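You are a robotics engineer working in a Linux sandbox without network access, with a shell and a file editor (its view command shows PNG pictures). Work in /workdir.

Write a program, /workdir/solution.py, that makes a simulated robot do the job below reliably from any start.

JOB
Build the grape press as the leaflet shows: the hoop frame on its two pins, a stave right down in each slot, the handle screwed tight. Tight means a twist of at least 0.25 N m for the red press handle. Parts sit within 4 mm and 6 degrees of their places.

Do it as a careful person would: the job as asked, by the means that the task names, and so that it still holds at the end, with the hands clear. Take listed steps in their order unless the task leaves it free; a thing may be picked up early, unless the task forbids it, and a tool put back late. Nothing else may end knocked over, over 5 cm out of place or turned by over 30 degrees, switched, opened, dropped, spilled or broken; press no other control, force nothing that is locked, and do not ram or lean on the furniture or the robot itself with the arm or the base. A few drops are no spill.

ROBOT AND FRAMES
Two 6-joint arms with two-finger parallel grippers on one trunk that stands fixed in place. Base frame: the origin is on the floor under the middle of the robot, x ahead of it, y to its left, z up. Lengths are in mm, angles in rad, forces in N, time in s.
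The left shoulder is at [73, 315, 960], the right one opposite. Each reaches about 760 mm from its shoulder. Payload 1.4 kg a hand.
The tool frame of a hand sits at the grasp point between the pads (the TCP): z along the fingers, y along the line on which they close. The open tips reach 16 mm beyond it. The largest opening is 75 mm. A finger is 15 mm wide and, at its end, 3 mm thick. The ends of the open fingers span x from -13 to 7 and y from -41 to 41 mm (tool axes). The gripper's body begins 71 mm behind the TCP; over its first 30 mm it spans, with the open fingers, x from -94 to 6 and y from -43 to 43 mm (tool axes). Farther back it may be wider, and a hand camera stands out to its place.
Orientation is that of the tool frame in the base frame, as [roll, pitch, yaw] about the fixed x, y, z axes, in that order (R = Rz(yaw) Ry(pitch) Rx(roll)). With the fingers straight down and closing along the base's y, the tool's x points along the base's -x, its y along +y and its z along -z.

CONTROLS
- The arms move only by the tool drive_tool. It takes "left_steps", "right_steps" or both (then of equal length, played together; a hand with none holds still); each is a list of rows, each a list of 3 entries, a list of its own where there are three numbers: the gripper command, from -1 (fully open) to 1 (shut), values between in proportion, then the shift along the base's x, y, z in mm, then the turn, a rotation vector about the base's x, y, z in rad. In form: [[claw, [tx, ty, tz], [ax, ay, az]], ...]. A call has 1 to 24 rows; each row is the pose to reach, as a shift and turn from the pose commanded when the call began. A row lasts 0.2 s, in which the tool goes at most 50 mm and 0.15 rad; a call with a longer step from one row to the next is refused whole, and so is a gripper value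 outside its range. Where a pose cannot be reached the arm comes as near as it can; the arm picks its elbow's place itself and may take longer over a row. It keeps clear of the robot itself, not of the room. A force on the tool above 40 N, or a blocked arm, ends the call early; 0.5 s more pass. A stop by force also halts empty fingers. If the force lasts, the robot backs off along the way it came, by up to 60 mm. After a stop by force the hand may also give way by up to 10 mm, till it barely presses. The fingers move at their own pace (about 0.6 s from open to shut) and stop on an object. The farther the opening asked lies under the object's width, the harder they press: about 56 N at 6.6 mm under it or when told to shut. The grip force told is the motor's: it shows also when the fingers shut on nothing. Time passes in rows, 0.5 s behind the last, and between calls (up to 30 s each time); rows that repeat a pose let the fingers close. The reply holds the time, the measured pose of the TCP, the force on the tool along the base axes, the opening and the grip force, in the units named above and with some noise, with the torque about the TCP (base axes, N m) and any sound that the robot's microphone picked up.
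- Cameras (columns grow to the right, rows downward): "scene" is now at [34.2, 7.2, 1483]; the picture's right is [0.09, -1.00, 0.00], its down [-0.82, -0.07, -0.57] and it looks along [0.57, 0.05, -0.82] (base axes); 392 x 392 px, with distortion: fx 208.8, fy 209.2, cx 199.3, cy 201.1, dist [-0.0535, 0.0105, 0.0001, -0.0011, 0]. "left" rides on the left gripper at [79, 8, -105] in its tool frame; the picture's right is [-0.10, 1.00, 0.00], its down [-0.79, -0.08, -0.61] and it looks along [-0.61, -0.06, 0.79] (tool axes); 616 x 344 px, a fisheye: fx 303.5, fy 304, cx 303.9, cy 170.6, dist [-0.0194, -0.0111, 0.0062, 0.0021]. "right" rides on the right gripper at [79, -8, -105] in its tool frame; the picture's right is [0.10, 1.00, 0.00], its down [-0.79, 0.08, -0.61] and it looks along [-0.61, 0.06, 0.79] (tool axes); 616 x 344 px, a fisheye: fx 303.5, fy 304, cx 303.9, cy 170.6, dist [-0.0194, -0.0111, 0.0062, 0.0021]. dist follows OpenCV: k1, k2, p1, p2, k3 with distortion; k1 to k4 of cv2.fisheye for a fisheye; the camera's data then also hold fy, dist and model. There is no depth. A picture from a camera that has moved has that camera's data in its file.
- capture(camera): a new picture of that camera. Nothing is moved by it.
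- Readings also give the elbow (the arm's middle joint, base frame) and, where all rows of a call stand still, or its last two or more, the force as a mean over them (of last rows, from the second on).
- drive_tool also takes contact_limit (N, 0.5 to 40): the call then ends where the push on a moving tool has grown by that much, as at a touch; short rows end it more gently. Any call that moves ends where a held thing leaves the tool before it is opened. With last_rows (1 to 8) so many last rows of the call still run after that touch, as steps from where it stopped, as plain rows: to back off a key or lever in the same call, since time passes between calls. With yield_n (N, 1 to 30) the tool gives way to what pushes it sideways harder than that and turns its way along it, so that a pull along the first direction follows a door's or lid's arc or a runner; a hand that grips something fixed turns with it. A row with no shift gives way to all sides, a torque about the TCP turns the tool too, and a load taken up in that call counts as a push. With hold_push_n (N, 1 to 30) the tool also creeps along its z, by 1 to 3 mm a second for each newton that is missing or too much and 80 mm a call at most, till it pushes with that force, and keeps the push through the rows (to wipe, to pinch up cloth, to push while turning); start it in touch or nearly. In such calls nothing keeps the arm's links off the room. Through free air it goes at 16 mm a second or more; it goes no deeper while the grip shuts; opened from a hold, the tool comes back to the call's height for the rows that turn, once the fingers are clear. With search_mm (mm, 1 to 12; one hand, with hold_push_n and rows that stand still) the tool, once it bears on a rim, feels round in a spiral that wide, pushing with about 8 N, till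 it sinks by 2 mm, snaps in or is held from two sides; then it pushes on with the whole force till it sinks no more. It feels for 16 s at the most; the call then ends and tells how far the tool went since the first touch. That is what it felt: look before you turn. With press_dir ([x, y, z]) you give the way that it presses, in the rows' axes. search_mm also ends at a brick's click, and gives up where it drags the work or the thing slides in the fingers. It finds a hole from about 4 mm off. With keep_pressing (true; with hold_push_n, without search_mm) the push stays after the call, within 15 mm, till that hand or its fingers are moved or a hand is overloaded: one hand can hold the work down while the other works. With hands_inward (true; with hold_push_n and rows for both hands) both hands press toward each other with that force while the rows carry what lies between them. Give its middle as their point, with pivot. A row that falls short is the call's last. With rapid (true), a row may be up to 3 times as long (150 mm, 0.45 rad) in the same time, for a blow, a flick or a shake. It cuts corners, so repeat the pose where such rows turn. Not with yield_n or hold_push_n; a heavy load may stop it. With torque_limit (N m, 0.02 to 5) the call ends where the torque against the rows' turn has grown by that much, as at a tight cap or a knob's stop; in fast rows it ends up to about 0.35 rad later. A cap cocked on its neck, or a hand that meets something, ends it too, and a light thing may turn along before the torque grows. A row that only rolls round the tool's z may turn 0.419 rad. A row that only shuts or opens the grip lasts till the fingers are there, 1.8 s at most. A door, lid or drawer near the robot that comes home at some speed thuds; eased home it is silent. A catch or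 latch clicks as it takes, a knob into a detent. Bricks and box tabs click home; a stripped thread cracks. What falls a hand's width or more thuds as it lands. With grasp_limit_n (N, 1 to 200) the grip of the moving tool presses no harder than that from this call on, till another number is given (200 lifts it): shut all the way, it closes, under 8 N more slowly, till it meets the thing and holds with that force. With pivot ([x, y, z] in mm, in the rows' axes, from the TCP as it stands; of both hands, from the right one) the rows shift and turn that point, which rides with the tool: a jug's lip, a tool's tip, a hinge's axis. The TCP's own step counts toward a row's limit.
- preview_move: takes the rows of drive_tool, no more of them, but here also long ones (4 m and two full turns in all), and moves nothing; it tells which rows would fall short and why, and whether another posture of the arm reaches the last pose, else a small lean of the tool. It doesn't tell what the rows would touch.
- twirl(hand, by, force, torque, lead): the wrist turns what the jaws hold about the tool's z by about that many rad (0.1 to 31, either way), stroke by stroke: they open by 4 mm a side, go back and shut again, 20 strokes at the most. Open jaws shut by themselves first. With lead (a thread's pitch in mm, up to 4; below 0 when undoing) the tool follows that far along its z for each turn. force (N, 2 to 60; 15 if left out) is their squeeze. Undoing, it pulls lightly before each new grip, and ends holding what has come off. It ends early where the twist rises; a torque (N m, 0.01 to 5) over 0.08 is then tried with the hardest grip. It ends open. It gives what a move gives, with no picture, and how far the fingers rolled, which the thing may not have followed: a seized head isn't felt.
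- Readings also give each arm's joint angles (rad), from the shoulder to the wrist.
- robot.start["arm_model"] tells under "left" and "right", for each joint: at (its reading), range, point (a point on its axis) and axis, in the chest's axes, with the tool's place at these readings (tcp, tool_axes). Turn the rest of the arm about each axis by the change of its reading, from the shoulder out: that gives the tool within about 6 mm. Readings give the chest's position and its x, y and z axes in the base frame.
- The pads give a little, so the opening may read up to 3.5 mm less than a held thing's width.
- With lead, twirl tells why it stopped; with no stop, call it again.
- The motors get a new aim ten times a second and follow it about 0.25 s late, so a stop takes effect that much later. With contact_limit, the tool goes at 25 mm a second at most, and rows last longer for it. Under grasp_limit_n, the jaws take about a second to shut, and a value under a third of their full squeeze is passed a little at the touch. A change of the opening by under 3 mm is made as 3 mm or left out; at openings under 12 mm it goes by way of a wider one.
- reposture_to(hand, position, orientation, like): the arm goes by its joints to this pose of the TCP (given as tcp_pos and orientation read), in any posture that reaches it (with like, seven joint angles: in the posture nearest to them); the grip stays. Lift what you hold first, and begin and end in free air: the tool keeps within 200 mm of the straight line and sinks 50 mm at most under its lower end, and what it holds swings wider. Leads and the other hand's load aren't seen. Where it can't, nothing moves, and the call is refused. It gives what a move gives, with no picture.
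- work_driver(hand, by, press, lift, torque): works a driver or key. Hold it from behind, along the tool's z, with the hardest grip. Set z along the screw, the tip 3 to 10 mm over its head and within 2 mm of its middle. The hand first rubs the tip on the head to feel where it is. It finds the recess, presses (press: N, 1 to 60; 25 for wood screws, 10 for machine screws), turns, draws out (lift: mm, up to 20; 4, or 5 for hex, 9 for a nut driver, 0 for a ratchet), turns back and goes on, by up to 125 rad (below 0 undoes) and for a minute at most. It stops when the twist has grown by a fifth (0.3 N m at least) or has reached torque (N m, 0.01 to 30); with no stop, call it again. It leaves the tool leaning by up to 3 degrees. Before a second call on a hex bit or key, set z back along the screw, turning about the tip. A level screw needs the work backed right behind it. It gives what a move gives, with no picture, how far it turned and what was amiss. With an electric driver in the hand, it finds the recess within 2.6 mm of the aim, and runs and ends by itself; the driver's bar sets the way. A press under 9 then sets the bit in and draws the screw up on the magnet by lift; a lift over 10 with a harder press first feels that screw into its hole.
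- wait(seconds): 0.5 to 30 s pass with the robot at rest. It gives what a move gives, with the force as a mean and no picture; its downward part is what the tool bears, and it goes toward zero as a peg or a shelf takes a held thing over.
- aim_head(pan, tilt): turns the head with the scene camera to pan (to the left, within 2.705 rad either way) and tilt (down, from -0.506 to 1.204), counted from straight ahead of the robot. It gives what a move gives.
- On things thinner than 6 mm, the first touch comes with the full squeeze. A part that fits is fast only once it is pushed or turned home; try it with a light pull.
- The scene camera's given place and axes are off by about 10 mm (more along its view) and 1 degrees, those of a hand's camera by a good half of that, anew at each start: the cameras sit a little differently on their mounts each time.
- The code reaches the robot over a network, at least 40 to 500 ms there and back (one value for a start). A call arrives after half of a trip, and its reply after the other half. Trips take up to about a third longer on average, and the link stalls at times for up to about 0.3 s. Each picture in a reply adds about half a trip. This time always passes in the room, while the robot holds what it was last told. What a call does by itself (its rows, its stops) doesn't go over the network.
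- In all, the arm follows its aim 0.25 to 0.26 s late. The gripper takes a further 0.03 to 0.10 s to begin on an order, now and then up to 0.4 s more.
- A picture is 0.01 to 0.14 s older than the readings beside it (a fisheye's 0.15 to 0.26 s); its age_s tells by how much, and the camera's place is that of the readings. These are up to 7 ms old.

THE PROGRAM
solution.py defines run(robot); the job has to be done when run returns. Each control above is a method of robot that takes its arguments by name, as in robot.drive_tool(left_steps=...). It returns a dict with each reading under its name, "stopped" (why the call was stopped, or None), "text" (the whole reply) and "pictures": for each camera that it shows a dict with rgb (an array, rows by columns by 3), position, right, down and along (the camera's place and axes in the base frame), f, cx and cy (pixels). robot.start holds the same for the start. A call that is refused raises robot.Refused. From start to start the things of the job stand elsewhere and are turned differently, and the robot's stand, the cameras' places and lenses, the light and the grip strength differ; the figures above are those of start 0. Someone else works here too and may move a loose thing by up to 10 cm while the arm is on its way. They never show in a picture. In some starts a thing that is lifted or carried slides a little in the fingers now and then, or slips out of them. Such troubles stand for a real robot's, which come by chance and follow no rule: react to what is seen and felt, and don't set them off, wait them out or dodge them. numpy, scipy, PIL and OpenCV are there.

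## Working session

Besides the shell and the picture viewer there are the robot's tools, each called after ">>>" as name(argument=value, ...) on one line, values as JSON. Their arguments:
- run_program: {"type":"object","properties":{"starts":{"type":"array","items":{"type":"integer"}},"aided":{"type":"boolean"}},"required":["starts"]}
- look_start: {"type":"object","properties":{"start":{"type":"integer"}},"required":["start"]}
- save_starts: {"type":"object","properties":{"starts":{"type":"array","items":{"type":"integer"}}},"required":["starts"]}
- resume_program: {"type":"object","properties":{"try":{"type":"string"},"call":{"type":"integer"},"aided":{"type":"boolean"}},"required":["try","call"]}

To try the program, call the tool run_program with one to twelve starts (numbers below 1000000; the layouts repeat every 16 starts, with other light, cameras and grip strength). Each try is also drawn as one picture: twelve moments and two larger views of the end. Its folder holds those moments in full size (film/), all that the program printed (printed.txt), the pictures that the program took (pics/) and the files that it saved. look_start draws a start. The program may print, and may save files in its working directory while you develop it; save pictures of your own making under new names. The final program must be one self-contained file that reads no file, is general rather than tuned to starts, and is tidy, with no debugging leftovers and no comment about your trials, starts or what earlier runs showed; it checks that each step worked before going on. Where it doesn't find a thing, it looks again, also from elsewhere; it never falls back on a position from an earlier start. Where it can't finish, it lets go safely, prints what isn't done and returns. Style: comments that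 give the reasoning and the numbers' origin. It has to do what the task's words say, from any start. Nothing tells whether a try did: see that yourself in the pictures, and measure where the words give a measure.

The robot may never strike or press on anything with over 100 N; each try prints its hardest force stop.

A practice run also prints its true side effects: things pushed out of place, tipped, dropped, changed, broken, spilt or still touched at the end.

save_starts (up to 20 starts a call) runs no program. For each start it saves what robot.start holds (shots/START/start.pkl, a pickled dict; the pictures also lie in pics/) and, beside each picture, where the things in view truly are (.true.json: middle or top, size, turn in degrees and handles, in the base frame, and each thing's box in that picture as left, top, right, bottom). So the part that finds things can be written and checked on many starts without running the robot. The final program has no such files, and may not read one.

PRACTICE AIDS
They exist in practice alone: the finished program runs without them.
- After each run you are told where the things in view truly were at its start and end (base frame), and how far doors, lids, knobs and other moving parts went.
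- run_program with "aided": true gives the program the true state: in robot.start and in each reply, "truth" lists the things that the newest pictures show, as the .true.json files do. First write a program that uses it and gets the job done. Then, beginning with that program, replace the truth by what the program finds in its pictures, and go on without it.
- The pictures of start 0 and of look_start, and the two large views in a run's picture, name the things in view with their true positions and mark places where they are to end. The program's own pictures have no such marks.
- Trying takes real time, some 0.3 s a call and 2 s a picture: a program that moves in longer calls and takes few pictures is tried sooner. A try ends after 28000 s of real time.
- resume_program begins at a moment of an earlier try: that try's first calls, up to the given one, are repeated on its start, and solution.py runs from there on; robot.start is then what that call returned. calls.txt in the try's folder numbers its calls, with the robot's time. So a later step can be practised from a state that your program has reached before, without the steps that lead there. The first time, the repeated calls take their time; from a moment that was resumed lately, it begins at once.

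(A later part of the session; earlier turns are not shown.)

View /workdir/dev/m.png

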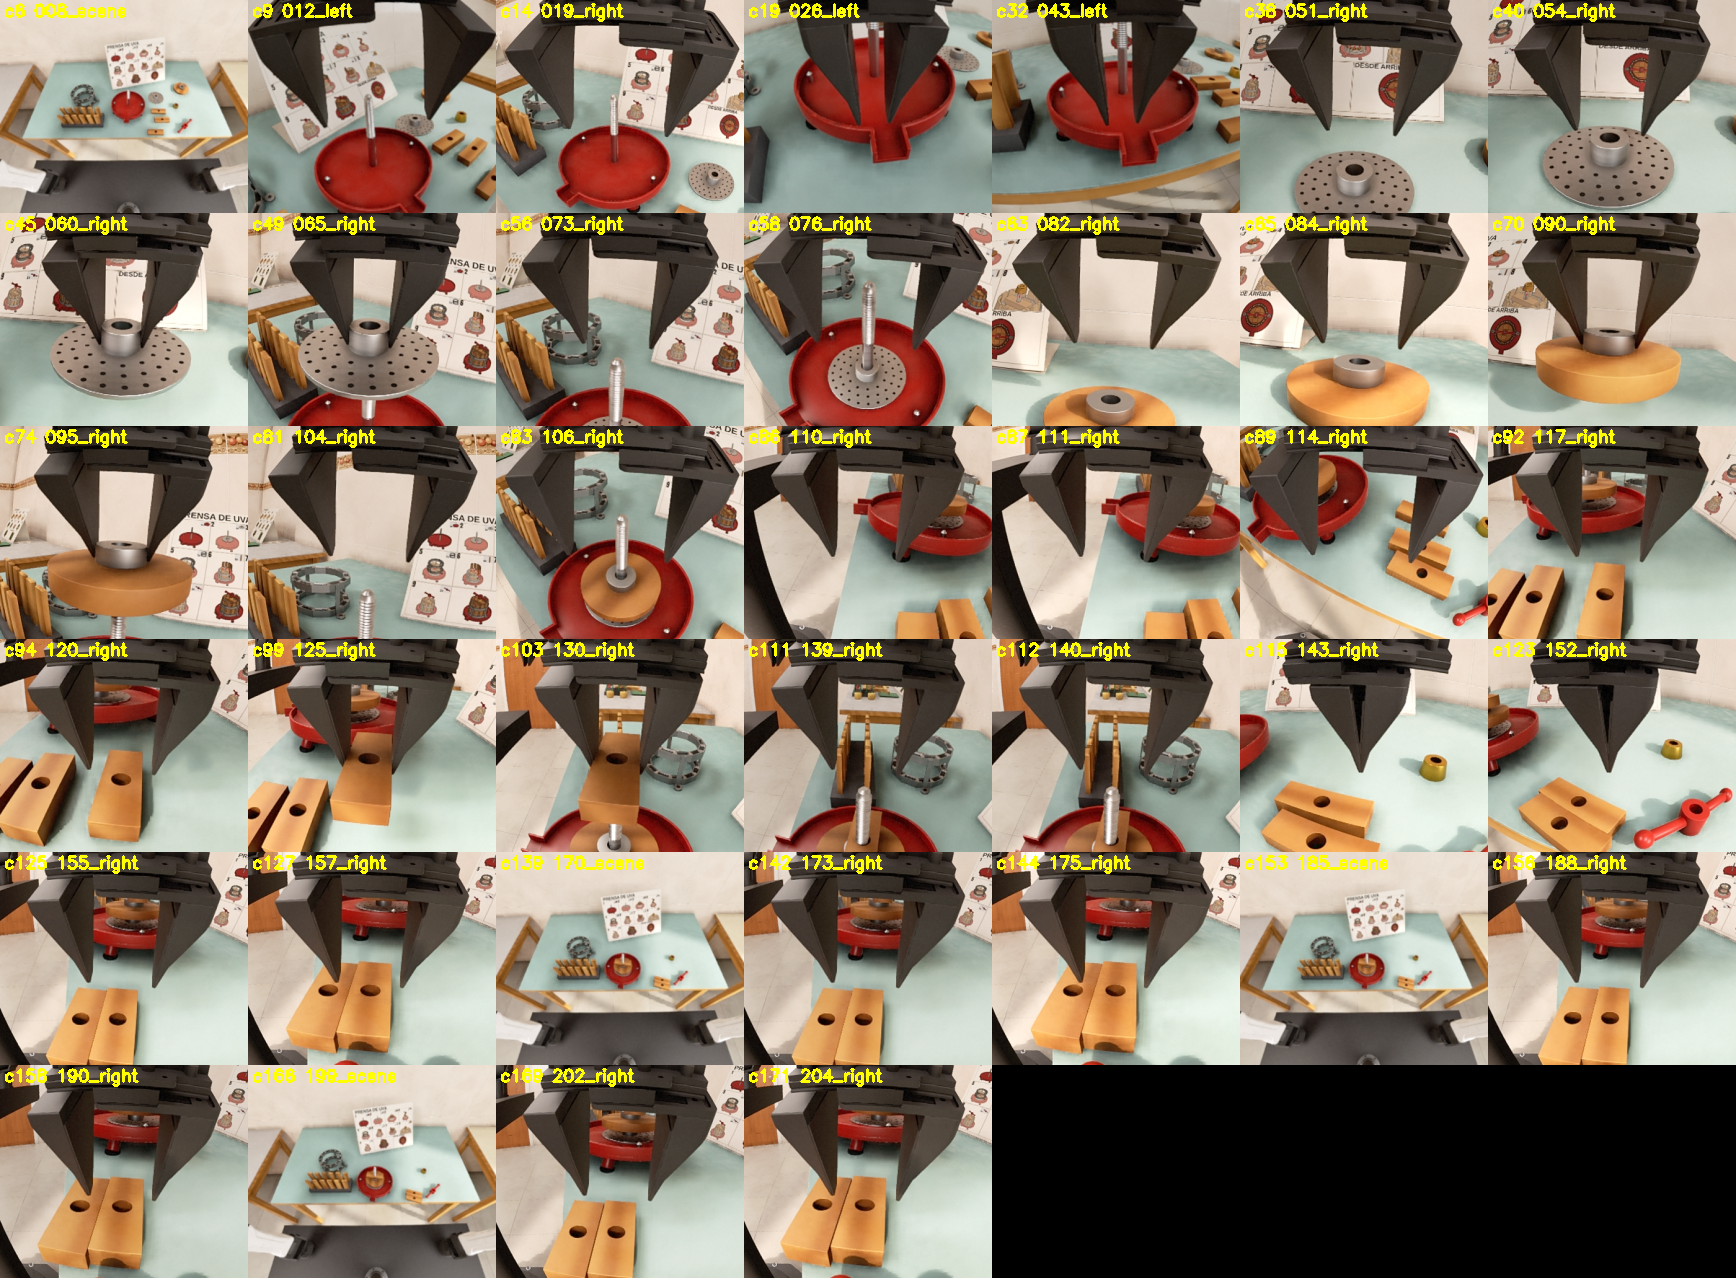

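```bash
cd /workdir && cat src/e_world.py
```

```text
# ----------------------------------------------------------------------------------------------
# What is where
# ----------------------------------------------------------------------------------------------

class Filter:
    """One Kalman filter over the errors of everything that is placed. A picture measures one thing against another."""

    def __init__(self):
        self.P, self.slots = np.zeros((0, 0)), {}

    def reset(self, member, covariance):
        """Gives a member a fresh doubt about its place on its parent."""
        if member not in self.slots:
            self.slots[member] = slice(len(self.P), len(self.P) + len(covariance))
            self.P = block_diag(self.P, covariance)
        slot = self.slots[member]
        self.P[slot, :] = self.P[:, slot] = 0.0
        self.P[slot, slot] = covariance

    def drop(self, member):
        gone = self.slots.pop(member, slice(0, 0))
        self.P, size = np.delete(np.delete(self.P, gone, 0), gone, 1), gone.stop - gone.start
        self.slots = {other: slot if slot.start < gone.start else slice(slot.start - size, slot.stop - size) for other, slot in self.slots.items()}

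    def widen(self, member, covariance):
        self.P[self.slots[member], self.slots[member]] += covariance

    def own_doubt(self, member):
        return self.P[self.slots[member], self.slots[member]]

    def relative(self, body, other):
        """The steps of the body against the other per unit of each error, and their covariance."""
        H = np.zeros((6, len(self.P)))
        for sign, member in ((1.0, body), (-1.0, other)):
            while member is not None:
                if member in self.slots:
                    lever = np.eye(6)
                    lever[:3, 3:] = np.cross(np.eye(3), body.at - member.at).T
                    H[:, self.slots[member]] += sign * lever @ member.slopes()
                member = member.parent
        return H, H @ self.P @ H.T + doubt(0.15, 0.15, 0.05, 0.05)

    def absorb(self, H, before, step, after):
        """Takes in a measured step that has narrowed the covariance from before to after."""
        gain = np.linalg.solve(before, H @ self.P).T
        self.P = self.P - gain @ (before - after) @ gain.T
        self.P = (self.P + self.P.T) / 2
        change = gain @ step
        for member, slot in self.slots.items():
            member.correct(change[slot])

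    def drift(self, arm, kept):
        """An arm's local error is partly another after it has moved."""
        rest = slice(self.slots[arm].stop - 6, self.slots[arm].stop)
        self.P[rest, :] *= kept
        self.P[:, rest] *= kept
        self.P[rest, rest] += np.diag((1.0 - kept ** 2) * REST_ERROR ** 2)
        arm.correct(np.r_[np.zeros(len(ERROR_SIZE) - 6), (kept - 1.0) * arm.errors[-6:]])


LOOSE = ('base', 'rack', 'frame', 'board', 'strainer', 'block', 'block', 'block', 'collar', 'handle')  # large ones first
SMALL = ('strainer', 'board', 'block', 'collar', 'handle')
ENOUGH_POINTS = 35  # fewer edge points than this match by chance too often
PROP_DOUBT = doubt(0.0, 2.0, 2.0, 0.0)  # what is added for a stave that doesn't lie flat
WOOD_MATCH = 0.6  # where a stave or a block is missing, its neighbours' edges still match up to half of its own


def doubt_in_fingers(part, held, slide, swing, give):
    """The covariance of a part that is held at this pose. It can slide and swing along the pads; across them
    they give a little, though not to a light stave."""
    give *= 0.15 if part.kind == 'stave' else 1.0
    return carried(np.diag([slide, 0.35, slide, give, swing, give]) ** 2, held[:3, 3] - PINCH)


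def propped(T, eye, angle):
    """The pose of a lying stave with one end raised by the angle toward the eye, from where it then looks much the same."""
    foot = apply(T, [-STAVE_LENGTH / 2, 0.0, 0.0])
    along = Rotation.from_rotvec(angle * unit(np.cross(T[:3, 0], eye - foot))).apply(T[:3, 0])
    return pose(rot_z(bearing(along)) @ rot_y(-np.arcsin(along[2])), foot + along * STAVE_LENGTH / 2)


def is_propped(T):
    return T[2, 0] > 0.01


def guesses(kind, T, view):
    """The poses that a part may have whose footprint shows at T."""
    if kind == 'lying stave' and view.fisheye:  # one end may have come to rest on the pan or the rack
        return [T] + [propped(spun(T, turn), view.at, angle) for turn in BOTH_WAYS for angle in np.arange(0.25, 1.0, 0.12)]
    return [spun(T, turn) for turn in {'lying collar': yaws(20, 360), 'lying handle': BOTH_WAYS}.get(kind, (0.0,))]


class World:
    """The two arms, their cameras and the parts."""

    def __init__(self, robot):
        self.robot, self.filter, self.bodies, self.eyes, self.teal = robot, Filter(), [], {}, {}
        self.arms = [Arm(robot, side, self.note) for side in ARM_AXIS]
        self.ahead = robot.start['head pan, tilt'][0]  # the head starts out facing the job
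        self.tops, self.top_view = {'table': np.zeros((0, 2)), 'teal': np.zeros((0, 2))}, None
        self.sure, self.ghosts = set(), []  # bodies that a hand's camera has confirmed, and ones it has disproved
        self.unturned = set()  # bodies whose features have yet to tell their yaw
        self.wanted, self.dropped = LOOSE, set()  # the names of the parts to be sought on the table, and of those that have had a fall
        self.lean = LEANS[0]  # the tilt of the fingers that is preferred
        self.lenient = False  # whether a search has just failed
        for arm in self.arms:
            self.filter.reset(arm, np.diag(ERROR_SIZE ** 2))
            # Large as the single errors are, they leave the tool within some millimetres of its reading.
            H, before = self.filter.relative(arm, None)
            self.filter.absorb(H, before, np.zeros(6), np.linalg.inv(np.linalg.inv(before) + np.linalg.inv(doubt(7.0, 7.0, 90, 90))))

    def note(self, reply):
        for arm in self.arms:
            before = arm.q
            arm.read(reply)
            way = np.linalg.norm(arm.q - before)
            if way > 0.003:
                self.filter.drift(arm, 0.9 * np.exp(-way / 0.8))

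    def all(self, name):
        return [body for body in self.bodies if body.name == name]

    def one(self, name):
        return self.all(name)[0]

    def put(self, body, T, parent, covariance):
        """Notes a body's new place."""
        if body not in self.bodies:
            self.bodies.append(body)
        body.place(T, parent)
        self.filter.reset(body, covariance)
        self.sure.discard(body)

    def forget(self, body):
        self.bodies = [other for other in self.bodies if not other.rides_on(body)]
        self.filter.drop(body)

    def screens(self):
        return self.bodies + [arm.hand for arm in self.arms]

    def capture(self, arm=None):
        """A picture from an arm's camera, or from the head's."""
        name = arm.side if arm else 'scene'
        reply = self.robot.capture(camera=name)
        view = View(reply['pictures'][name], self.teal.get(name))
        self.teal.setdefault(name, view.teal)
        told = inv(forward(name, arm.q)) @ view.given if arm else view.given
        if name not in self.eyes:
            self.eyes[name] = Placed()
            self.eyes[name].place(arm.T @ told if arm else told, arm)
            axes = np.kron(np.eye(2), told[:3, :3])  # a camera's given place errs most along its view
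            self.filter.reset(self.eyes[name], axes @ (doubt(4.0, 9.0, 0.4, 0.4) if arm else doubt(10.0, 16.0, 0.9, 0.9)) @ axes.T)
        view.place(self.eyes[name].T, self.eyes[name])
        return view

    def try_fit(self, view, group):
        """The share of a rigid group's edges that can be matched, and what the filter would learn from that."""
        H, before = self.filter.relative(group[0], view)
        match, after = track(view, group, self.screens(), before)
        step, group[0].step = group[0].step, np.zeros(6)
        return match * (sum(body.seen for body in group) >= 15), (H, before, step, after)

    def loosen(self, body, view):
        """Allows for a mishap: a load that slid or swung between the pads, a thing nudged, an arm off its model."""
        if body.parent is view.parent.parent and body.kind == 'stave':  # the holding hand's camera cannot tell a swing
            self.filter.widen(body, block_diag(16.0 * np.outer(body.local[:3, 2], body.local[:3, 2]), np.zeros((3, 3))))
        elif body.parent in self.arms:
            self.filter.widen(body, doubt_in_fingers(body, body.local, 4.0, 0.14, 0.02))
        else:
            self.filter.widen(body, doubt(3.0, 0.0, 0.0, 1.5) if body.parent is None else doubt(1.0, 3.0, 1.5, 4.0))
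            if body.parent is None and view.parent.parent is not None:
                self.filter.widen(view.parent.parent, block_diag(np.zeros((len(ERROR_SIZE) - 6,) * 2), doubt(2.5, 1.5, 0.2, 0.2)))

    def measure(self, view, group):
        """Fits a rigid group and, if enough of its edges match, learns from it. Returns whether they did.
        A good fit matches 0.55 to 1 of them, a chance one about 0.3."""
        match, lesson = self.try_fit(view, group)
        # A stave in the rack seldom leans, and a looser fit would take the edges of the one behind it for its own.
        if match < (WOOD_MATCH if group[0].parent in self.all('rack') else 0.85) and group[0] in self.filter.slots:
            kept = self.filter.P.copy()
            self.loosen(group[0], view)
            looser = self.try_fit(view, group)
            if looser[0] > max(match, 0.4) + 0.06:
                match, lesson = looser
            else:
                self.filter.P = kept
        group[0].match = match
        if match > 0.4:
            self.filter.absorb(*lesson)
        return match > 0.4

    def measure_mount(self, view, hand):
        """Open fingers show how a camera sits on its mount. Over 0.8 of their edges match; half, if only one finger is found."""
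        kept = self.filter.P.copy()
        for _ in range(3):
            match, lesson = self.try_fit(view, [hand])
            if match > 0.7:
                return self.filter.absorb(*lesson)
            self.filter.widen(view.parent, 2.0 * self.filter.own_doubt(view.parent))
        self.filter.P = kept

    def group(self, body):
        """The body, and what rides on it at a well-known place."""
        riders = [other for other in self.bodies if other is not body and other.rides_on(body)]
        return [body] + [other for other in riders if np.trace(self.filter.own_doubt(other)[:3, :3]) < 12.0]

    def in_sight(self, view, body, share, riders=2):
        """Whether more than that share of the edge points are in sight, of the body itself or of so many of its riders."""
        shows = (len(visible_edges(view, part, self.screens())[0]) > share * len(part.shape.edges_from(apply(inv(part.T), view.at))[0])
                 for part in self.group(body))
        return next(shows) or riders in itertools.accumulate(shows)

    def look(self, arm, *singles, hanging=0.0):
        """Takes a picture and learns from all that stands near on the table, then from each of the singles, which
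        may hang that far over their places. What has moved is sought round about. Returns the view and what was seen."""
        view = self.capture(arm)
        if arm and arm.width > OPEN - 1.0:
            self.measure_mount(view, arm.hand)
        near = [body for body in self.standing()
                if (arm is None or np.linalg.norm(body.at - view.at) < 620.0) and self.in_sight(view, body, 0.12, riders=1)]
        near.sort(key=lambda body: -body.shape.box[1, 0] / np.linalg.norm(body.at - view.at))
        groups = {body: [b for b in self.group(body) if b is body or b not in singles] for body in near}
        places = {body: apply(inv(view.T), body.at) for body in near
                  if (body not in singles or len(self.lies(view, body)) == 1) and self.measure(view, groups[body])}
        for body, was in places.items():
            off = np.linalg.norm(apply(inv(view.T), body.at) - was)
            if off > 0.012 * np.linalg.norm(was):  # a later fit has found the camera to be elsewhere
                self.filter.widen(body, doubt(off, 0.0, 0.0, 1.0))
                self.measure(view, groups[body])
        seen = [body for body in near
                if body in places or (self.in_sight(view, body, 0.25) and self.locate(view, body, body.at, 130.0))]
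        for body in singles:
            if body.parent is not None:
                self.find_height(view, body, hanging)
                if (self.orient(view, body) if body in self.unturned else self.measure(view, [body])) and body.seen >= ENOUGH_POINTS:
                    seen.append(body)
            elif body in self.unturned and body in seen and not self.orient(view, body):
                seen.remove(body)
        if arm:
            self.sure.update(body for body in seen if body in singles or (body.match > 0.55 and self.in_sight(view, body, 0.3)))
        return view, seen

    def find_height(self, view, body, most):
        """Lifts a body, by up to most, if it fits clearly better there. Upright edges alone would fit at any height."""
        home, lifts, matches = body.T, np.arange(0.0, most, 6.0), []
        for lift in lifts:
            body.place(shifted(home, lift * UP), body.parent)
            matches.append(self.try_fit(view, [body])[0] * (lift == 0.0 or body.seen >= 50))
        better = len(lifts) and max(matches) > max(matches[0] + 0.1, 0.7)
        body.place(shifted(home, lifts[np.argmax(matches)] * UP) if better else home, body.parent)

    def lies(self, view, body):
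        """The ways in which a body may lie on the table, as far as the view can tell them apart."""
        if body.name in ('collar', 'handle') and body.name in self.dropped and view.fisheye:
            return [way + body.name for way in ('', 'lying ', 'upturned ')]
        return ['lying stave' if body.name == 'stave' else body.kind]

    def gap_beside(self, body):
        """How far a body is from the nearest other thing on the table."""
        return min(other.shape.distance(apply(inv(other.T) @ body.T, body.shape.points)).min() for other in self.standing() if other is not body)

    def likeliest(self, view, body, riders, middle, radius):
        """Seeks a body on the table by its colour, and checks the likely places by their edges. Returns the best: (match, pose)."""
        group, screens = [body] + riders, [other for other in self.screens() if not other.rides_on(body)]
        # At the table's edge, a grey part stands out from the floor behind it only half as well as from the top.
        former, best, merit = body.T, (0.0, None), 0.1 if self.lenient else 0.2
        rough = doubt(9.0, 1.5, 0.4, 7.0)
        shape = SHAPES['full rack'] if body.kind == 'rack' and len(riders) > 8 else body.shape
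        for score, T in find(view, shape, screens + self.ghosts * (not view.fisheye), middle, radius, self.table()):
            for guess in guesses(body.kind, T, view):
                body.place(guess)
                search(view, group, screens + group, doubt(16.0, 1.5, 0.4, 8.0) if len(body.shape.points) > 200 else rough)
                match = track(view, group, screens + group, rough / 9.0 + PROP_DOUBT * is_propped(guess))[0]
                rests = not is_propped(guess) or abs(self.gap_beside(body)) < 4.0
                if rests and match > (0.6 if view.fisheye and body.name in (*SMALL, 'stave') else 0.45) and score * match > merit:
                    best, merit = (match, body.T if is_propped(guess) else upright(*body.at[:2], TABLE_Z, body.yaw)), score * match
        body.place(former)
        return best

    def locate(self, view, body, middle, radius):
        """Seeks a body within the radius of the middle, in each way that it may lie. Returns whether it is found."""
        riders = [other for other in self.bodies if other is not body and other.rides_on(body)]
        found = [(0.0, None, body.kind)]
        for kind in self.lies(view, body):
            body.kind, body.shape = kind, SHAPES[kind]
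            found.append((*self.likeliest(view, body, riders, middle, radius), kind))
        _, best, kind = max(found, key=lambda entry: entry[0])
        body.kind, body.shape = kind, SHAPES[kind]
        if best is None:
            return False
        self.put(body, best, None, doubt(12.0, 0.2, 0.05, 6.0) + PROP_DOUBT * is_propped(best))
        H, before = self.filter.relative(body, view)
        self.filter.absorb(H, before, np.zeros(6), np.linalg.inv(np.linalg.inv(before) + np.linalg.inv(doubt(3.0, 6.0, 90, 90))))
        self.measure(view, [body] + riders)
        if body.kind in ('base', 'frame'):
            self.unturned.add(body)
        return True

    def orient(self, view, body):
        """Tries a body's features at every yaw. If one stands out, the body is turned to it. Returns whether it was."""
        shape, former, yaws_found, merits = SHAPES[body.kind + ' features'], body.T, [], []
        slight = doubt(0.7, 0.3, 0.1, 0.4 * np.degrees(shape.turns[1]))
        for turn in shape.turns:
            body.place(spun(former, turn), body.parent)
            features = Body('features', shape, body.T)
            # A block is wood on wood, so only its edges tell, and half of them match anyhow.
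            contrast = (track(view, [features], self.screens(), slight)[0] ** 3 if body.kind == 'block'
                        else search(view, [features], self.screens(), slight, tries=60))
            if contrast > 0.1:
                fit(view, [features], self.screens(), slight, 2.0)
            yaws_found.append(features.yaw)
            merits.append(contrast * features.match * ramp(features.seen, 0.0, 25.0))
        best = np.argmax(merits)
        others = np.abs(wrap(shape.turns - shape.turns[best], shape.turns[-1] + shape.turns[1])) > 0.3
        # In plain sight they give about 0.5, at a wrong yaw under 0.1. Where the frame's lugs may be out of sight, its hoop gives 0.15.
        least = 0.25 if body.kind == 'frame' and not self.in_sight(view, body, 0.5) else 0.15
        if merits[best] < least + 1.5 * np.max(merits * others):
            body.place(former, body.parent)
            return False
        body.place(spun(former, yaws_found[best] - bearing(former[:3, 0])), body.parent)
        self.filter.reset(body, doubt(4.0, 0.2, 0.05, 3.0) if body.parent is None else doubt(0.5, 2.5, 0.7, 3.0))
        self.unturned.discard(body)
        return self.measure(view, self.group(body))

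    def survey_view(self):
        """A picture from the head's camera. It adds to two outlines: of all that may be the table top, and of what surely is."""
        view = self.top_view = self.capture()
        for stuff, known in self.tops.items():
            plain = cv2.morphologyEx((view.stuff[stuff] > 0.6).astype(np.uint8), cv2.MORPH_OPEN, np.ones((3, 3)))
            labels = cv2.connectedComponents(cv2.dilate(plain, np.ones((2, 2))))[1] * plain
            top = np.argmax(np.bincount(labels.ravel(), (view.stuff['teal'] * plain).ravel()))  # a sunlit floor may make a larger patch
            self.tops[stuff] = hull(np.r_[known, np.argwhere(labels == top)[:, ::-1]])
        return view

    def table(self, surely=False):
        """The table top's outline, by the head camera's place as it is now known."""
        return self.top_view.on_level(self.tops['teal' if surely else 'table'], TABLE_Z)

    def standing(self):
        return [body for body in self.bodies if body.parent is None]

    def missing(self):
        return list((Counter(self.wanted) - Counter(body.name for body in self.bodies)).elements())

    def discover(self, view):
        """Seeks all that hasn't been found yet."""
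        for kind in self.missing():
            middle = self.one('base').at if self.all('base') else 550.0 * toward(self.ahead)
            body = Body(kind, SHAPES[kind], np.eye(4))
            staves = [Body('stave', SHAPES['stave'], pocket, body) for pocket in POCKETS if kind == 'rack']
            self.bodies += staves
            if self.locate(view, body, middle, 800.0 if self.lenient else 640.0):
                for stave in staves:
                    self.put(stave, stave.T, body, doubt(0.8, 0.3, 1.0, 2.0))
            else:
                self.forget(body)


# ----------------------------------------------------------------------------------------------
# Keeping clear
# ----------------------------------------------------------------------------------------------

def eased(rows):
    """Shares of a way that takes so many rows at full pace. It ends slowly, for the arm trails and would cut corners."""
    return 0.5 - 0.5 * np.cos(np.linspace(0.0, np.pi, int(1.3 * rows) + 3 if rows > 1e-4 else 0)[1:])


def off_trunk(P):
    """How far points lie from the robot's own plinth and the arms' posts. The sizes are from preview_move, with 10 mm added."""
    x, y, z = P[:, 0], np.abs(P[:, 1]), P[:, 2]
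    return np.minimum(np.max([x - 184.0, y - 448.0, z - 859.0], 0), np.maximum(np.hypot(x - 60.0, y - 300.0) - 62.0, z - 993.0))


class Room:
    """What stands in an arm's way at this moment."""
    AMPLE = 25.0  # gaps are told up to this

    def __init__(self, world, arm, ignore=()):
        self.arm = arm
        self.things = [body for body in world.screens() if not any(body.rides_on(other) for other in (arm, *ignore))]
        self.backs = [inv(body.T) for body in self.things]
        self.middles = np.reshape([body.middle for body in self.things], (-1, 3))
        self.radii = np.array([np.linalg.norm(np.ptp(body.shape.box, axis=0)) / 2 for body in self.things])

    def gap(self, T, width, load=None):
        """The least gap around the hand at the pose T, around a load that it holds, and around the forearm."""
        spheres = hand_spheres(round(width))
        if load is not None:
            points = apply(load.local, load.shape.points[::2])
            spheres = np.r_[spheres, np.c_[points, np.zeros(len(points))]]
        forearm = np.linspace(*links(self.arm.side, joints_for(self.arm.side, T))[:2], 9)
        P, radii = apply(T, spheres[:, :3]), spheres[:, 3]
        return min(self.gap_around(P, radii), np.min(off_trunk(P) - radii), self.gap_around(forearm, np.full(9, 50.0)))

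    def gap_around(self, P, radii):
        gap = min(self.AMPLE, np.min(P[:, 2] - radii) - TABLE_Z)
        low, high = (P - radii[:, None]).min(0), (P + radii[:, None]).max(0)
        apart = np.linalg.norm(self.middles - np.clip(self.middles, low, high), axis=1) - self.radii
        for k in np.flatnonzero(apart < gap):
            shape, local = self.things[k].shape, apply(self.backs[k], P)
            near = np.max(np.maximum(shape.box[0] - local, local - shape.box[1]), 1) - radii < gap
            if near.any():
                gap = min(gap, np.min(shape.distance(local[near]) - radii[near]))
        return gap

    def raised(self, q, level):
        """The joints with the tool lifted to the level, and drawn in as far as that needs."""
        T = forward(self.arm.side, q)
        if T[2, 3] >= level:
            return q
        for inward in np.arange(0.0, 200.0, 10.0):
            up = joints_for(self.arm.side, shifted(T, (level - T[2, 3]) * UP - inward * toward(q[0])))
            if up[2] > LOWEST[2] + 0.05:
                break
        return np.clip(up, LOWEST, HIGHEST)

    def low_stretch(self, goal, width, pace=35.0):
        """The first part of the way to the goal's joints, at the present height, up to 30 mm before that gets tight."""
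        arm, start = self.arm, forward(self.arm.side, self.arm.aim)

        def at(share):
            T = forward(arm.side, arm.aim + (goal - arm.aim) * share)
            return joints_for(arm.side, shifted(T, (start[2, 3] - T[2, 3]) * UP))

        def clear(share):
            return leeway(at(share)) > 0.02 and self.gap(arm.pose_at(at(share)), width, arm.load) > 22.0

        far = np.linalg.norm(forward(arm.side, at(1.0))[:3, 3] - start[:3, 3]) + 1.0
        last = max(max(itertools.takewhile(clear, np.linspace(0.0, 1.0, 41)), default=0.0) - 30.0 / far, 0.0)
        return [arm.aim] + [at(last * share) for share in eased(max(last * far / pace, np.abs(at(last) - arm.aim).max() / 0.11))]

    def route(self, goal, width, pace=35.0):
        """A clear path to the goal's joints: up, across by the joints at the lowest level that is free, and down.
        If there is none, the margin shrinks; rather than stay stuck, the soft arm may even brush something."""
        arm = self.arm
        ends = [arm.pose_at(q) for q in (arm.aim, goal)]
        tight = [min(0.6 * gap, gap) - 1.5 for gap in (self.gap(T, width, arm.load) for T in ends)]
        low = [forward(arm.side, q)[2, 3] for q in (arm.aim, goal)]
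        for margin, level in itertools.product((1.0, 0.4, -0.15), TABLE_Z + np.array([0.0, 100.0, 150.0, 200.0, 240.0, 280.0, 320.0, 360.0])):
            start, end = self.raised(arm.aim, level), self.raised(goal, level)
            far = np.linalg.norm(step_between(forward(arm.side, start), forward(arm.side, end))[:3])
            path = ([self.raised(arm.aim, z) for z in low[0] + (level - low[0]) * eased((level - low[0]) / pace)]
                    + [start + (end - start) * share for share in eased(max(far / pace, np.abs(end - start).max() / 0.11))]
                    + [self.raised(goal, z) for z in level + (low[1] - level) * eased((level - low[1]) / pace)])
            between = [(a + b) / 2 for a, b in zip(path, path[1:])]
            for T in map(arm.pose_at, path[::-1] + between):
                # Near the ends, and straight over them, the gap may be somewhat smaller than it is there.
                away = [np.linalg.norm((T[:3, 3] - end[:3, 3]) * [0.2, 0.2, 0.01]) for end in ends]
                if self.gap(T, width, arm.load) < min(margin * 18.0, *np.add(tight, away) - 3.0 * (1.0 - margin)):
                    break
            else:
                return path
        raise Setback(f'no clear way for the {arm.side} arm')
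```

```bash
cd /workdir && cat src/f_plan.py; cat dev/hooks.py; cat dev/off.py; cat runs/102_start394/pics/155_right.json
```

```text
# ----------------------------------------------------------------------------------------------
# Choosing a grip
# ----------------------------------------------------------------------------------------------

# A way to hold a part: the fingers' heading and the pinched spot in the part's frame, the height of the
# fingertips' lowest corner, the part's width there, the opening with which to come and go, and what speaks against it.
Hold = namedtuple('Hold', 'heading x y tips width opening cost', defaults=[0.0])


def frame_hold(angle, way):
    """By the side of the upper hoop at this angle, the fingers heading that way along it (degrees). If it can be helped,
    that is a side without a post, and the inner finger doesn't lean over an end of the top block."""
    post = 3.4 * (angle % 90 == 0)
    cost = 3.0 if (angle, way) in ((30, 90), (150, -90)) else post
    return Hold(np.radians(angle + way), *((SLOT_AT + post / 2) * toward(np.radians(angle))[:2]), 63.0, 16.0 + post, 28.0 + post, cost)


HOLDS = {'strainer': [Hold(0.0, 0.0, 0.0, 7.0, 31.6, 50.0)],
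         'board': [Hold(0.0, 0.0, 0.0, 18.5, 40.0, 58.0)],
         'block': [Hold(0.0, x, 0.0, 5.0, 34.0, 48.0, 0.01 * abs(x)) for x in (0.0, -24.0)],
         'collar': [Hold(0.0, 0.0, 0.0, 8.0, 36.8, 56.0)],
         'handle': [Hold(heading, 0.0, 0.0, 7.0, 31.0, 47.0) for heading in (0.0, -0.45, 0.45)],
         'stave': [Hold(0.0, 0.0, 0.0, 98.0, STAVE_THICKNESS, 20.0), Hold(np.pi / 2, 0.0, 0.0, 98.0, STAVE_WIDTH, 35.0)],
         'frame': [frame_hold(angle, way) for angle in range(0, 180, 30) for way in (-90, 90)],
         'lying stave': [Hold(heading, x, 0.0, 2.5, STAVE_WIDTH, 40.0, 0.01 * (40.0 - x)) for heading in (0.0, np.pi) for x in (40.0, 20.0, 0.0)],
         'upturned collar': [Hold(heading, 0.0, 0.0, 11.0, 40.0, 56.0) for heading in (0.0, np.pi)],  # both by the wide rim
         'lying collar': [Hold(heading, -10.0, 0.0, 11.0, 40.0, 56.0) for heading in (0.0, np.pi)],
         'upturned handle': [Hold(heading, 0.0, 0.0, 16.5, 31.0, 47.0) for heading in (0.0, np.pi)],  # both by the foot, closing along the rods
         'lying handle': [Hold(heading, x, 0.0, 11.0, 31.0, 47.0) for heading, x in ((0.0, -14.0), (np.pi, -11.5))]}
# The base is only slid, by a side of its spout or by its wall.
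WALLS = ([Hold(np.pi / 2, side * SPOUT_SIDE, -126.0, PAN_FLOOR + 3.0, 3.0, 18.0) for side in (-1, 1)]
         + [Hold(angle + way * np.pi / 2, *((PAN_RADIUS - 2.0) * toward(angle)[:2]), PAN_FLOOR + 3.0, 4.0, 20.0)
            for angle in np.radians(np.arange(-70, 251, 10)) for way in (-1, 1)])
ANY_WAY, BOTH_WAYS = yaws(12, 360), yaws(180, 360)
ALIKE = {'strainer': ANY_WAY, 'board': ANY_WAY, 'collar': ANY_WAY,  # the turns that leave a part looking the same
         'block': BOTH_WAYS, 'handle': BOTH_WAYS, 'stave': BOTH_WAYS, 'frame': BOTH_WAYS,
         'lying stave': BOTH_WAYS, 'upturned collar': ANY_WAY, 'lying collar': (0.0,), 'upturned handle': BOTH_WAYS, 'lying handle': (0.0,)}
# For dragging a part: the radius and the height of its flat top, and those of its hub.
PLATES = {'strainer': (56.0, 3.4), 'board': (56.0, 15.4)}
HUBS = {'strainer': (15.8, 22.0), 'board': (20.0, 30.0), 'collar': (15.6, 22.0), 'handle': (HANDLE_HUB, 25.7)}
TILTS = np.radians([0, 10, 18, 25, 31, 37, 42, 47, 52, 57, 62, 67])
# Leaning fingers reach farther, but their camera sees less of what is under them. A little lean is best; after
# two setbacks in a row others are preferred, so that a grip that fails isn't repeated for ever.
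LEANS = (0.2, 0.2, -0.2, 0.5, 0.0, 0.35, 0.2, 0.6)

# A part's place: its pose on a parent (None for the table); the height over it at which the part is still in
# free air; the greatest height from which it may be let go; the turns that are equally right; by how much the
# fingers may open there; and the pose within it of a part that is to be tipped over.
Place = namedtuple('Place', 'parent local entry slack turns play tipped', defaults=[OPEN, np.eye(4)])
Grip = namedtuple('Grip', 'arm hold G turn place_turn')  # G is the tool's pose in the part's frame


def pose_of(place):
    return place.local if place.parent is None else place.parent.T @ place.local


def pockets(rack):
    return [Place(rack, pocket, 34.0, 0.0, BOTH_WAYS) for pocket in POCKETS]


def slots(base):
    return [Place(base, upright(*(SLOT_AT * toward(angle))[:2], PAN_FLOOR, angle + np.pi / 2), FRAME_TOP + 9.0, 36.0, BOTH_WAYS)
            for angle in yaws(30, 360)]


def tool_on(hold, tilt, sideways=0.0):
    R = rot_z(hold.heading) @ rot_x(sideways) @ tool_axes(0.0, tilt)
    lowest = TIPS * [-1.0 if tilt < 0.0 else 1.0, 1.0, 1.0]
    return pose(R, [hold.x, hold.y, hold.tips - (R @ (lowest - PINCH))[2]] - R @ PINCH)


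def tips_at(point, heading, tilt, roll=0.0):
    R = tool_axes(heading, tilt) @ rot_z(roll)
    return pose(R, point - R @ (TIPS * [np.cos(roll), 1.0, 1.0]))


def awkwardness(arm, poses):
    """How badly the worst of the poses suits the arm; infinite if one is out of reach."""
    worst = 0.0
    for T in poses:
        q = arm.solve(T, 2)
        if leeway(q) < 0.02:
            return np.inf
        worst = max(worst, 1.2 * ramp(leeway(q), 0.4, 0.0) ** 2 + 0.25 * q[4] ** 2 + 0.08 * q[5] ** 2)
    return worst


def best_turn(room, T, turns, G, lifts, opening):
    """Of the equivalent turns, the one at which the hand does best at all the lifts over the pose: (cost, turn)."""
    options = []
    for turn in turns:
        poses = [shifted(spun(T, turn) @ G, lift * UP) for lift in lifts]
        options.append((awkwardness(room.arm, poses), turn, poses))
    best = (np.inf, 0.0)
    for cost, turn, poses in sorted(options, key=lambda option: option[0]):
        if cost < best[0]:
            gap = min(room.gap(T, opening) for T in poses)
            if gap > 1.0:
                best = min(best, (cost + 0.8 * ramp(gap, 6.0, 1.0), turn))
    return best


def choose_grip(world, arms, part, place, where=None):
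    """The best Grip for taking the part (at where, if not where it is) and for putting it in its place; or None.
    Without a place, taking it is enough."""
    best, least = None, np.inf
    rise = [STAVE_LENGTH + 5.0] * (part.kind == 'stave')  # a stave must go straight up till it is over the others
    # The two flattest tilts serve only for far staves, and to lay a far frame nearer.
    flat = rise or (part.kind == 'frame' and (place is None or place.parent is None))
    back = () if rise else TILTS[1:3] if part.kind == part.name else TILTS[1:7]  # a fallen part takes a wide swing
    tilts = (*(TILTS if flat else TILTS[:-2]), *np.negative(back))
    for arm in arms:
        room = Room(world, arm, ignore=[part, *world.arms])  # the other arm will have made way
        for tilt, hold in itertools.product(tilts, HOLDS[part.kind]):
            # A finger widens toward its heading. Held steeply, it must be set back so as not to reach past its side of the hoop.
            steep = ramp(tilt, 0.35, 0.0) * (part.kind == 'frame')
            G, cost = shifted(tool_on(hold, tilt), -9.0 * steep * toward(hold.heading)), 1.5 * (tilt - world.lean) ** 2 + hold.cost + steep
            turn = place_turn = 0.0
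            if cost < least:
                more, turn = best_turn(room, part.T if where is None else where, ALIKE[part.kind], G, (0.0, 25.0, 55.0, *rise), hold.opening)
                cost += more
            if cost < least and place is not None:
                lifts = (place.slack, (place.slack + place.entry) / 2, place.entry, *rise)
                more, place_turn = best_turn(room, pose_of(place), place.turns, place.tipped @ G, lifts, hold.opening)
                cost += more
            if cost < least:
                best, least = Grip(arm, hold, G, turn, place_turn), cost
    return best


def choose_touch(world, options, width, ignore=()):
    """The best way to put the fingertips on something. Each option is a cost, the tool's pose at the touch, and
    the shift that it is to make from there. Returns the arm, the pose and the shift; or None."""
    best, least = None, np.inf
    for arm in world.arms:
        room = Room(world, arm, ignore=[*ignore, *world.arms])
        for cost, T, shift in sorted(options, key=lambda option: option[0]):
            poses = [T, shifted(T, 20.0 * UP), shifted(T, 45.0 * UP), shifted(T, shift / 2), shifted(T, shift)]
            cost += awkwardness(arm, poses) if cost < least else 0.0
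            if cost < least:
                gap = min(room.gap(P, width) for P in poses[:3])
                if gap > 1.5 and cost + 0.8 * ramp(gap, 6.0, 1.5) < least:
                    best, least = (arm, T, shift), cost + 0.8 * ramp(gap, 6.0, 1.5)
    return best


def drag_poses(part, outward, shift):
    """Poses of shut fingers, with their costs, from which they can draw a part along by the shift.

    Up to a tilt of 42 degrees their pads meet its top and hold there. Beyond that they slide, and must reach
    over an edge instead; with the hand rolled on its side they reach the farthest."""
    heading, spots, hooks = bearing(-shift), [], []
    if part.kind == 'block':
        # Drawn by one end, a block also swings into line with the arm.
        spots = [(0.04 * abs(y), apply(part.T, [x, y, 18.0])) for x in (-38.0, 38.0) for y in (-9.0, 0.0, 9.0)]
        across = abs(np.sin(heading - part.yaw))
        hooks = [apply(part.T, [x, 0.0, 12.0]) + (17.0 / across + 11.0) * toward(heading) for x in (-28.0, 28.0) if across > 0.87]
    else:
        hooks = [part.at + (HUBS[part.kind][0] + 11.0) * toward(heading) + (HUBS[part.kind][1] - 6.0) * UP]
    if part.kind in PLATES:
        radius, z = PLATES[part.kind]
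        spots = [(cost, part.at - (radius - inset) * toward(outward) + z * UP) for cost, inset in ((0.0, 18.0), (0.3, 12.0), (0.7, 8.0))]
    return ([(cost + 0.5 * tilt - 0.01 * (point - part.at) @ unit(shift), tips_at(point, outward + swing, tilt))
             for cost, point in spots for swing in (0.0, -0.35, 0.35) for tilt in TILTS[3:7]]
            + [(0.8 + tilt + abs(swing) - 0.01 * (point - part.at) @ toward(outward + np.pi), tips_at(point, heading + swing, tilt, roll))
               for point in hooks for swing in (0.0, -0.25, 0.25) for tilt in TILTS[4:] for roll in (0.0, -np.pi / 2, np.pi / 2)])


def in_the_way(world, body, shifts, margin=12.0):
    """For each other thing on the table, whether the body would come within the margin of it when slid by each of the shifts."""
    hits = {}
    for other in world.standing():
        if other is not body:
            touching = other.footprint()[:, None] - body.footprint()  # the shifts at which the two overlap
            gaps = -depth_in(touching, np.linspace(0.0, 1.0, 9)[:, None, None] * shifts)
            hits[other] = gaps.min(0) < min(margin, gaps[0, 0] - 0.5)
    return hits


# ================= development hooks (not part of the final program) =================
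import pickle, time, os, sys, traceback, io
np.set_printoptions(precision=1, suppress=True, linewidth=200)
DEV = dict(fits=[], n=0, robot=None, calls=0, truth=None, clock=0.0, log=open('log.txt', 'w'))
def say(*a):
    print('%6.1f c%d' % (DEV['clock'], DEV['calls']), *a, file=DEV['log'], flush=True)
_print = print
def print(*a, **k):
    if 'file' not in k: say('PRINT', *a)
    if 'file' not in k and sys.exc_info()[0] not in (None, Setback): say(traceback.format_exc()); _print('UNFORESEEN')
    _print(*a, **k)
class Spy:
    def __init__(s, robot): s.r = robot; s.start = robot.start; s.Refused = robot.Refused
    def __getattr__(s, name):
        f = getattr(s.r, name)
        def g(**k):
            r = f(**k); DEV['calls'] += 1; DEV['clock'] = r.get('clock', DEV['clock']); DEV['reply'] = r if 'left_force' in r else DEV.get('reply')
            if r.get('truth'): DEV['truth'] = r['truth']
            DEV['fresh'] = r.get('truth')
            if name == 'capture':
                pic = dict(r['pictures'][k['camera']]); DEV['pic'] = pic
            if 'out of reach' in r.get('text', ''): say('SHORT', [l for l in r['text'].split('\n') if 'out of reach' in l])
            if r.get('stopped') or 'sound' in r or 'heard' in r.get('text', ''): say('REPLY', name, str(r.get('stopped'))[:60], [(r[s + '_tcp_pos'], r[s + '_force']) for s in ('left', 'right') if s + '_steps' in k], {k: v for k, v in r.items() if 'sound' in k or 'heard' in k}, [l for l in r['text'].split('\n') if 'heard' in l or 'sound' in l])
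            return r
        return g
def dev_draw(view, bodies, screens, s=2):
    im = cv2.resize(view.rgb[:, :, ::-1], None, fx=s, fy=s, interpolation=cv2.INTER_CUBIC); im = (255 * (im / 255.) ** .75).astype(np.uint8)
    for b in bodies:
        P, _ = visible_edges(view, b, screens)
        for u in view.project(apply(b.T, P)): cv2.circle(im, (int(((u[0] + .5) * s - .5) * 16), int(((u[1] + .5) * s - .5) * 16)), 14, (0, 255, 0) if b.match > 0.45 else (255, 0, 255), -1, cv2.LINE_AA, 4)
    return np.ascontiguousarray(im[::-1, ::-1]) if view.fisheye else im
class Pick(pickle.Pickler):
    def persistent_id(s, o):
        if isinstance(o, Spy): return 'robot'
        if isinstance(o, Shape):
            return next(('shape ' + k for k, v in SHAPES.items() if v is o), 'hand')
        if isinstance(o, type) and globals().get(o.__name__) is o and o.__module__ == World.__module__: return 'class ' + o.__name__
        if isinstance(o, np.ndarray) and o.size > 100000: return 'none'
class Unpick(pickle.Unpickler):
    def persistent_load(s, k):
        if k == 'robot': return DEV['robot']
        if k == 'hand': return hand_shape(OPEN)
        if k == 'none': return None
        return SHAPES[k[6:]] if k.startswith('shape') else globals()[k[6:]]
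def dump(o, fn):
    with open(fn, 'wb') as f: Pick(f).dump(o)
def dev_true(b, s, a):
    tr = DEV.get('fresh') or []; B = [t for t in tr if 'base' in t['name']]; S = [t for t in tr if 'oak stave' in t['name'] and np.linalg.norm(np.array(t['centre']) - s.middle) < 30]
    if not (B and S): return []
    yaw = np.radians(B[0][[k for k in B[0] if 'turn' in k or 'yaw' in k][0]]); c = np.array(B[0]['centre']) + 11.0 * toward(yaw + np.pi / 2); c[2] = 740
    return ['TRUE mid', rot_z(-a - yaw) @ (np.array(S[0]['centre']) - c) - [68, 0, 176], 'tilt', S[0].get('tilt'), 'yaw %.0f' % wrap(S[0][[k for k in S[0] if 'turn' in k or 'yaw' in k][0]] - np.degrees(yaw + a) - 90, 180)]
_look, _measure, _settle, _slide, _choose, _open = World.look, World.measure, Arm.settle, Arm.slide, choose_grip, Arm.open_to
def look(self, arm, *singles, **k):
    DEV['n'] += 1; DEV['m'] = []
    view, seen = _look(self, arm, *singles, **k)
    os.makedirs('ov', exist_ok=True)
    cv2.imwrite('ov/%03d.jpg' % DEV['n'], dev_draw(view, self.bodies, self.screens()))
    say('look', DEV['n'], arm.side if arm else 'scene', ' '.join(DEV['m']))
    if singles and singles[0].kind == 'stave' and singles[0].parent in self.arms and self.all('base'):
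        b, s = self.one('base'), singles[0]; p = apply(inv(b.T), s.at); a = np.round(bearing(p) / (np.pi / 6)) * np.pi / 6
        if np.hypot(*p[:2]) < 100:
            say('  foot r/t/z', rot_z(-a) @ p - [68, 0, 118], 'mid', rot_z(-a) @ apply(inv(b.T), s.middle) - [68, 0, 176], 'yaw %.1f' % np.degrees(wrap(s.yaw - b.yaw - a - np.pi / 2, np.pi)), *dev_true(b, s, a))
    return view, seen
_try = World.try_fit
def try_fit(self, view, group):
    r = _try(self, view, group); DEV['fits'].append((r[0], sum(x.seen for x in group), [(x.seen, x.match) for x in group])); return r
World.try_fit = try_fit
def measure(self, view, group, *a, **k):
    DEV['fits'] = []; b = group[0]; T0 = inv(view.T) @ b.T; ok = _measure(self, view, group, *a, **k); s = step_between(view.T @ T0, b.T)
    f = DEV['fits']; wide = int(len(f) > 1 and f[1][0] > max(f[0][0], .4) + .06)
    DEV.setdefault('m', []).append('%s%s:%s%.2f/%d(%.1f,%.1f)' % ('' if ok else '!', b.kind[:4].replace('hand', b.kind[:5]), '%.2f>>' % f[0][0] if wide else '', f[wide][0], f[wide][1], np.linalg.norm(s[:3]), np.degrees(np.linalg.norm(s[3:]))))
    return ok
def settle(self, T, *a, **k):
    c = DEV['calls']; _settle(self, T, *a, **k); s = step_between(self.T, T)
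    say('  settle', self.side, DEV['calls'] - c, 'at', self.at, 'miss', s[:3], s[3:] * 1e3, 'lag', (self.aim - self.q) * 1e3)
def slide(self, by, *a, **k):
    r = _slide(self, by, *a, **k); say('  slide', np.array(by), 'short', r, 'F', DEV['reply'][self.side + '_force'], 'lag', (self.aim - self.q) * 1e3); return r
def open_to(self, w):
    _open(self, w); say('  grip', w, '->', self.width, 'at', self.at)
def choose_grip(world, arms, part, place, *a, **k):
    t = time.process_time(); g = _choose(world, arms, part, place, *a, **k)
    if g and not a and not k: say('grip', part.kind, g.arm.side, 'hold', np.array(g.hold), 'tilt %.0f' % np.degrees(np.arccos(-g.G[2, 2])), 'turns %.0f %.0f' % (np.degrees(g.turn), np.degrees(g.place_turn)), '%.1fs' % (time.process_time() - t))
    return g
World.look, World.measure, Arm.settle, Arm.slide, Arm.open_to = look, measure, settle, slide, open_to
_wg = Arm.wiggle
def wiggle(self, p):
    c = DEV['calls']; r = _wg(self, p)
    if DEV['calls'] > c: say('  WIGGLE', DEV['calls'] - c, r)
    return r
Arm.wiggle = wiggle
_misfit = misfit
def misfit(part, place):
    r = _misfit(part, place); say('MISFIT', part.kind, 'high %.1f tilt %.1f turn %.1f' % (r[0], np.degrees(r[1]), np.degrees(r[2])), 'xy', (part.local - place.local)[:2, 3]); return r
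_follow = Arm.follow
def follow(self, path, wrench=NO_WRENCH, hold=1):
    _follow(self, path, wrench, hold)
    if np.abs(np.asarray(wrench).reshape(-1, 6)[-1, :3]).max() > 3.1: say('  push', np.asarray(wrench).reshape(-1, 6)[-1, :3], 'at', self.at, 'short', self.shortfall(), 'F', DEV['reply'][self.side + '_force'])
Arm.follow = follow
_touch = choose_touch
def choose_touch(*a, **k):
    r = _touch(*a, **k); say('touch', r and (r[0].side, r[1][:3, 3], 'tilt %.0f' % np.degrees(np.arccos(-r[1][2, 2])), r[2])); return r
_locate = World.locate
def locate(self, view, body, middle, radius):
    p = body.at.copy(); r = _locate(self, view, body, middle, radius); say('  locate', body.kind, r, p[:2], '->', body.at[:2], 'yaw %.0f' % np.degrees(body.yaw)); return r
World.locate = locate
_orient = World.orient
def orient(self, view, body):
    y, t = body.yaw, time.process_time(); M = []; global ramp
    r = _orient(self, view, body); say('  orient', body.kind, r, '%.0f -> %.0f' % (np.degrees(y), np.degrees(body.yaw)), DEV.get('merits'), '%.1fs' % (time.process_time() - t)); return r
World.orient = orient
_drive = Arm.drive
def drive(self, steps, **o):
    _drive(self, steps, **o)
    if o: say('  HP', len(steps), self.at, 'tilt %.0f' % np.degrees(np.arccos(-self.T[2, 2])), 'w', self.width, DEV['reply'][self.side + '_force'])
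Arm.drive = drive
_ca = Job.crank_angle
def crank_angle(self, arm):
    a = _ca(self, arm); s = apply(arm.T, CRANK) - self.base.at
    if DEV.get('ca') != DEV['calls']: DEV['ca'] = DEV['calls']; say('  crank %.0f lag %.0f r %.0f z %.1f' % (np.degrees(a), np.degrees(wrap(a - bearing(apply(arm.pose_at(arm.aim), CRANK) - self.base.at))), np.hypot(*s[:2]), s[2] - HANDLE_ARM_Z), DEV['reply'][arm.side + '_force'])
    return a
Job.crank_angle = crank_angle
_pw = Hands.post_watcher
def post_watcher(self, arm):
    w = _pw(self, arm); d = w and arm.load.at - apply(w.T, CAMERA)
    say('  watcher', w and 'far %.0f across %.2f elev %.0f' % (np.linalg.norm(d), abs(toward(bearing(d)) @ arm.T[:3, 1]), np.degrees(np.arcsin(-unit(d)[2])))); return w
Hands.post_watcher = post_watcher
def dev_start(robot, resume=None):
    DEV['robot'] = Spy(robot)
    if resume is None: return Job(DEV['robot']), 0
    with open(resume, 'rb') as f: job, k, DEV['calls'], DEV['n'] = Unpick(f).load()
    if job.world.filter.P is None:
        F = job.world.filter; P = Unpick(open(resume[:-6] + '12.pkl', 'rb')).load()[0].world.filter.P; n = max(s.stop for s in F.slots.values())
        F.P = block_diag(P, *[doubt(.3, .3, .3, 1.)] * ((n - len(P)) // 6))
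        for m in list(F.slots):
            if isinstance(m, Body) and m not in job.world.bodies: F.drop(m)
    job.world.note(robot.start); job.world.lenient, job.lost_at, job.setbacks = False, [], 0
    for a in job.arms: a.in_step = False
    for b in job.world.bodies + job.world.ghosts: b.name = getattr(b, 'name', b.kind)
    if not hasattr(job.world, 'wanted'): job.world.wanted, job.world.dropped = LOOSE, set()
    if not hasattr(job.world, 'unturned'): job.world.unturned = set(); job.__dict__.pop('base', None)
    if not hasattr(job.world, 'sure'): job.world.sure, job.world.ghosts, job.grip = set(job.world.bodies), [], None; k += (k > 7) + (k > 19)
    return job, k
def dev_run(robot, resume=None, last=99, skip=(), then=None):
    job, first = dev_start(robot, resume)
    try:
        for k, (name, step, arguments) in enumerate(job.steps()):
            if first <= k <= last and k not in skip:
                dump((job, k, DEV['calls'], DEV['n']), 'ck%02d.pkl' % k); say('=====', k, name)
                if not job.attempt(name, step, arguments): job.withdraw(); raise RuntimeError('gave up ' + name)
        if last >= first: dump((job, min(last, k) + 1, DEV['calls'], DEV['n']), 'ck%02d.pkl' % (min(last, k) + 1)); say('===== end')
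        if then: then(job)
        elif last > 30: job.withdraw(); print('The press is built.')
    except Exception:
        say(traceback.format_exc()); _print(traceback.format_exc()[-200:]); dump((job, k, DEV['calls'], DEV['n']), 'fail.pkl'); say('===== FAIL')
        for c in ('left', 'right', 'scene'): robot.capture(camera=c)
_lk = World.likeliest
def likeliest(self, view, body, *a):
    r = _lk(self, view, body, *a)
    if body.name in self.dropped or body.name == 'stave': say('   as', body.kind, '%.2f' % r[0])
    return r
World.likeliest = likeliest
_mm = World.measure_mount
def measure_mount(self, view, hand):
    T0 = inv(view.T) @ hand.T; _mm(self, view, hand); DEV['m'].append('hand:%.2f(%.1f)' % (hand.match, np.linalg.norm(step_between(view.T @ T0, hand.T)[:3])))
World.measure_mount = measure_mount
# offline: from off import *; job,k = load('runs/018_start7/ck08.pkl')
import os, sys, glob, pickle
os.chdir('/tmp')
_src = ''.join(open(f).read() for f in sorted(glob.glob('/workdir/src/*.py'))) + open('/workdir/dev/hooks.py').read()
exec(compile(_src, 'solution.py', 'exec'), globals())
print = _print
class Fake:
    start = {}; Refused = Exception
def load(fn):
    DEV['robot'] = Spy(Fake())
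    with open('/workdir/' + fn, 'rb') as f: job, k, _, _ = Unpick(f).load()
    for a in job.arms: a.hand.shape = hand_shape(round(a.width * 2) / 2)
    return job, k
import json
def pic_of(f):
    d = json.load(open(f)); d['rgb'] = cv2.imread(f[:-4] + 'png')[:, :, ::-1]; return d
def view_at(job, f, mounts={}):
    """sets the arm to the picture's reading and returns the view"""
    w = job.world; name = f.split('_')[-1][:-5]; v = View(pic_of(f), w.teal.get(name))
    if name != 'scene':
        a = [a for a in job.arms if a.side == name][0]; s = 1 if name == 'left' else -1
        R = np.c_[[-0.10 * s, 1, 0], [-0.79, -0.08 * s, -0.61], [-0.61, -0.06 * s, 0.79]]; u, _, vt = np.linalg.svd(R)
        a.q = joints_for(name, v.given @ inv(mounts.get(name, pose(u @ vt, [79, 8 * s, -105])))); a.local = a.pose_at(a.q)
    v.place(w.eyes[name].T, w.eyes[name]); return v
{"position": [351.1, -354.8, 877.8], "right": [-0.9825, 0.1823, -0.0377], "down": [0.0559, 0.4819, 0.8745], "along": [0.1776, 0.8571, -0.4836], "f": 303.5, "cx": 303.9, "cy": 170.6, "fy": 304.0, "dist": [-0.0194, -0.0111, 0.0062, 0.0021], "model": "fisheye", "age_s": 0.166}
```

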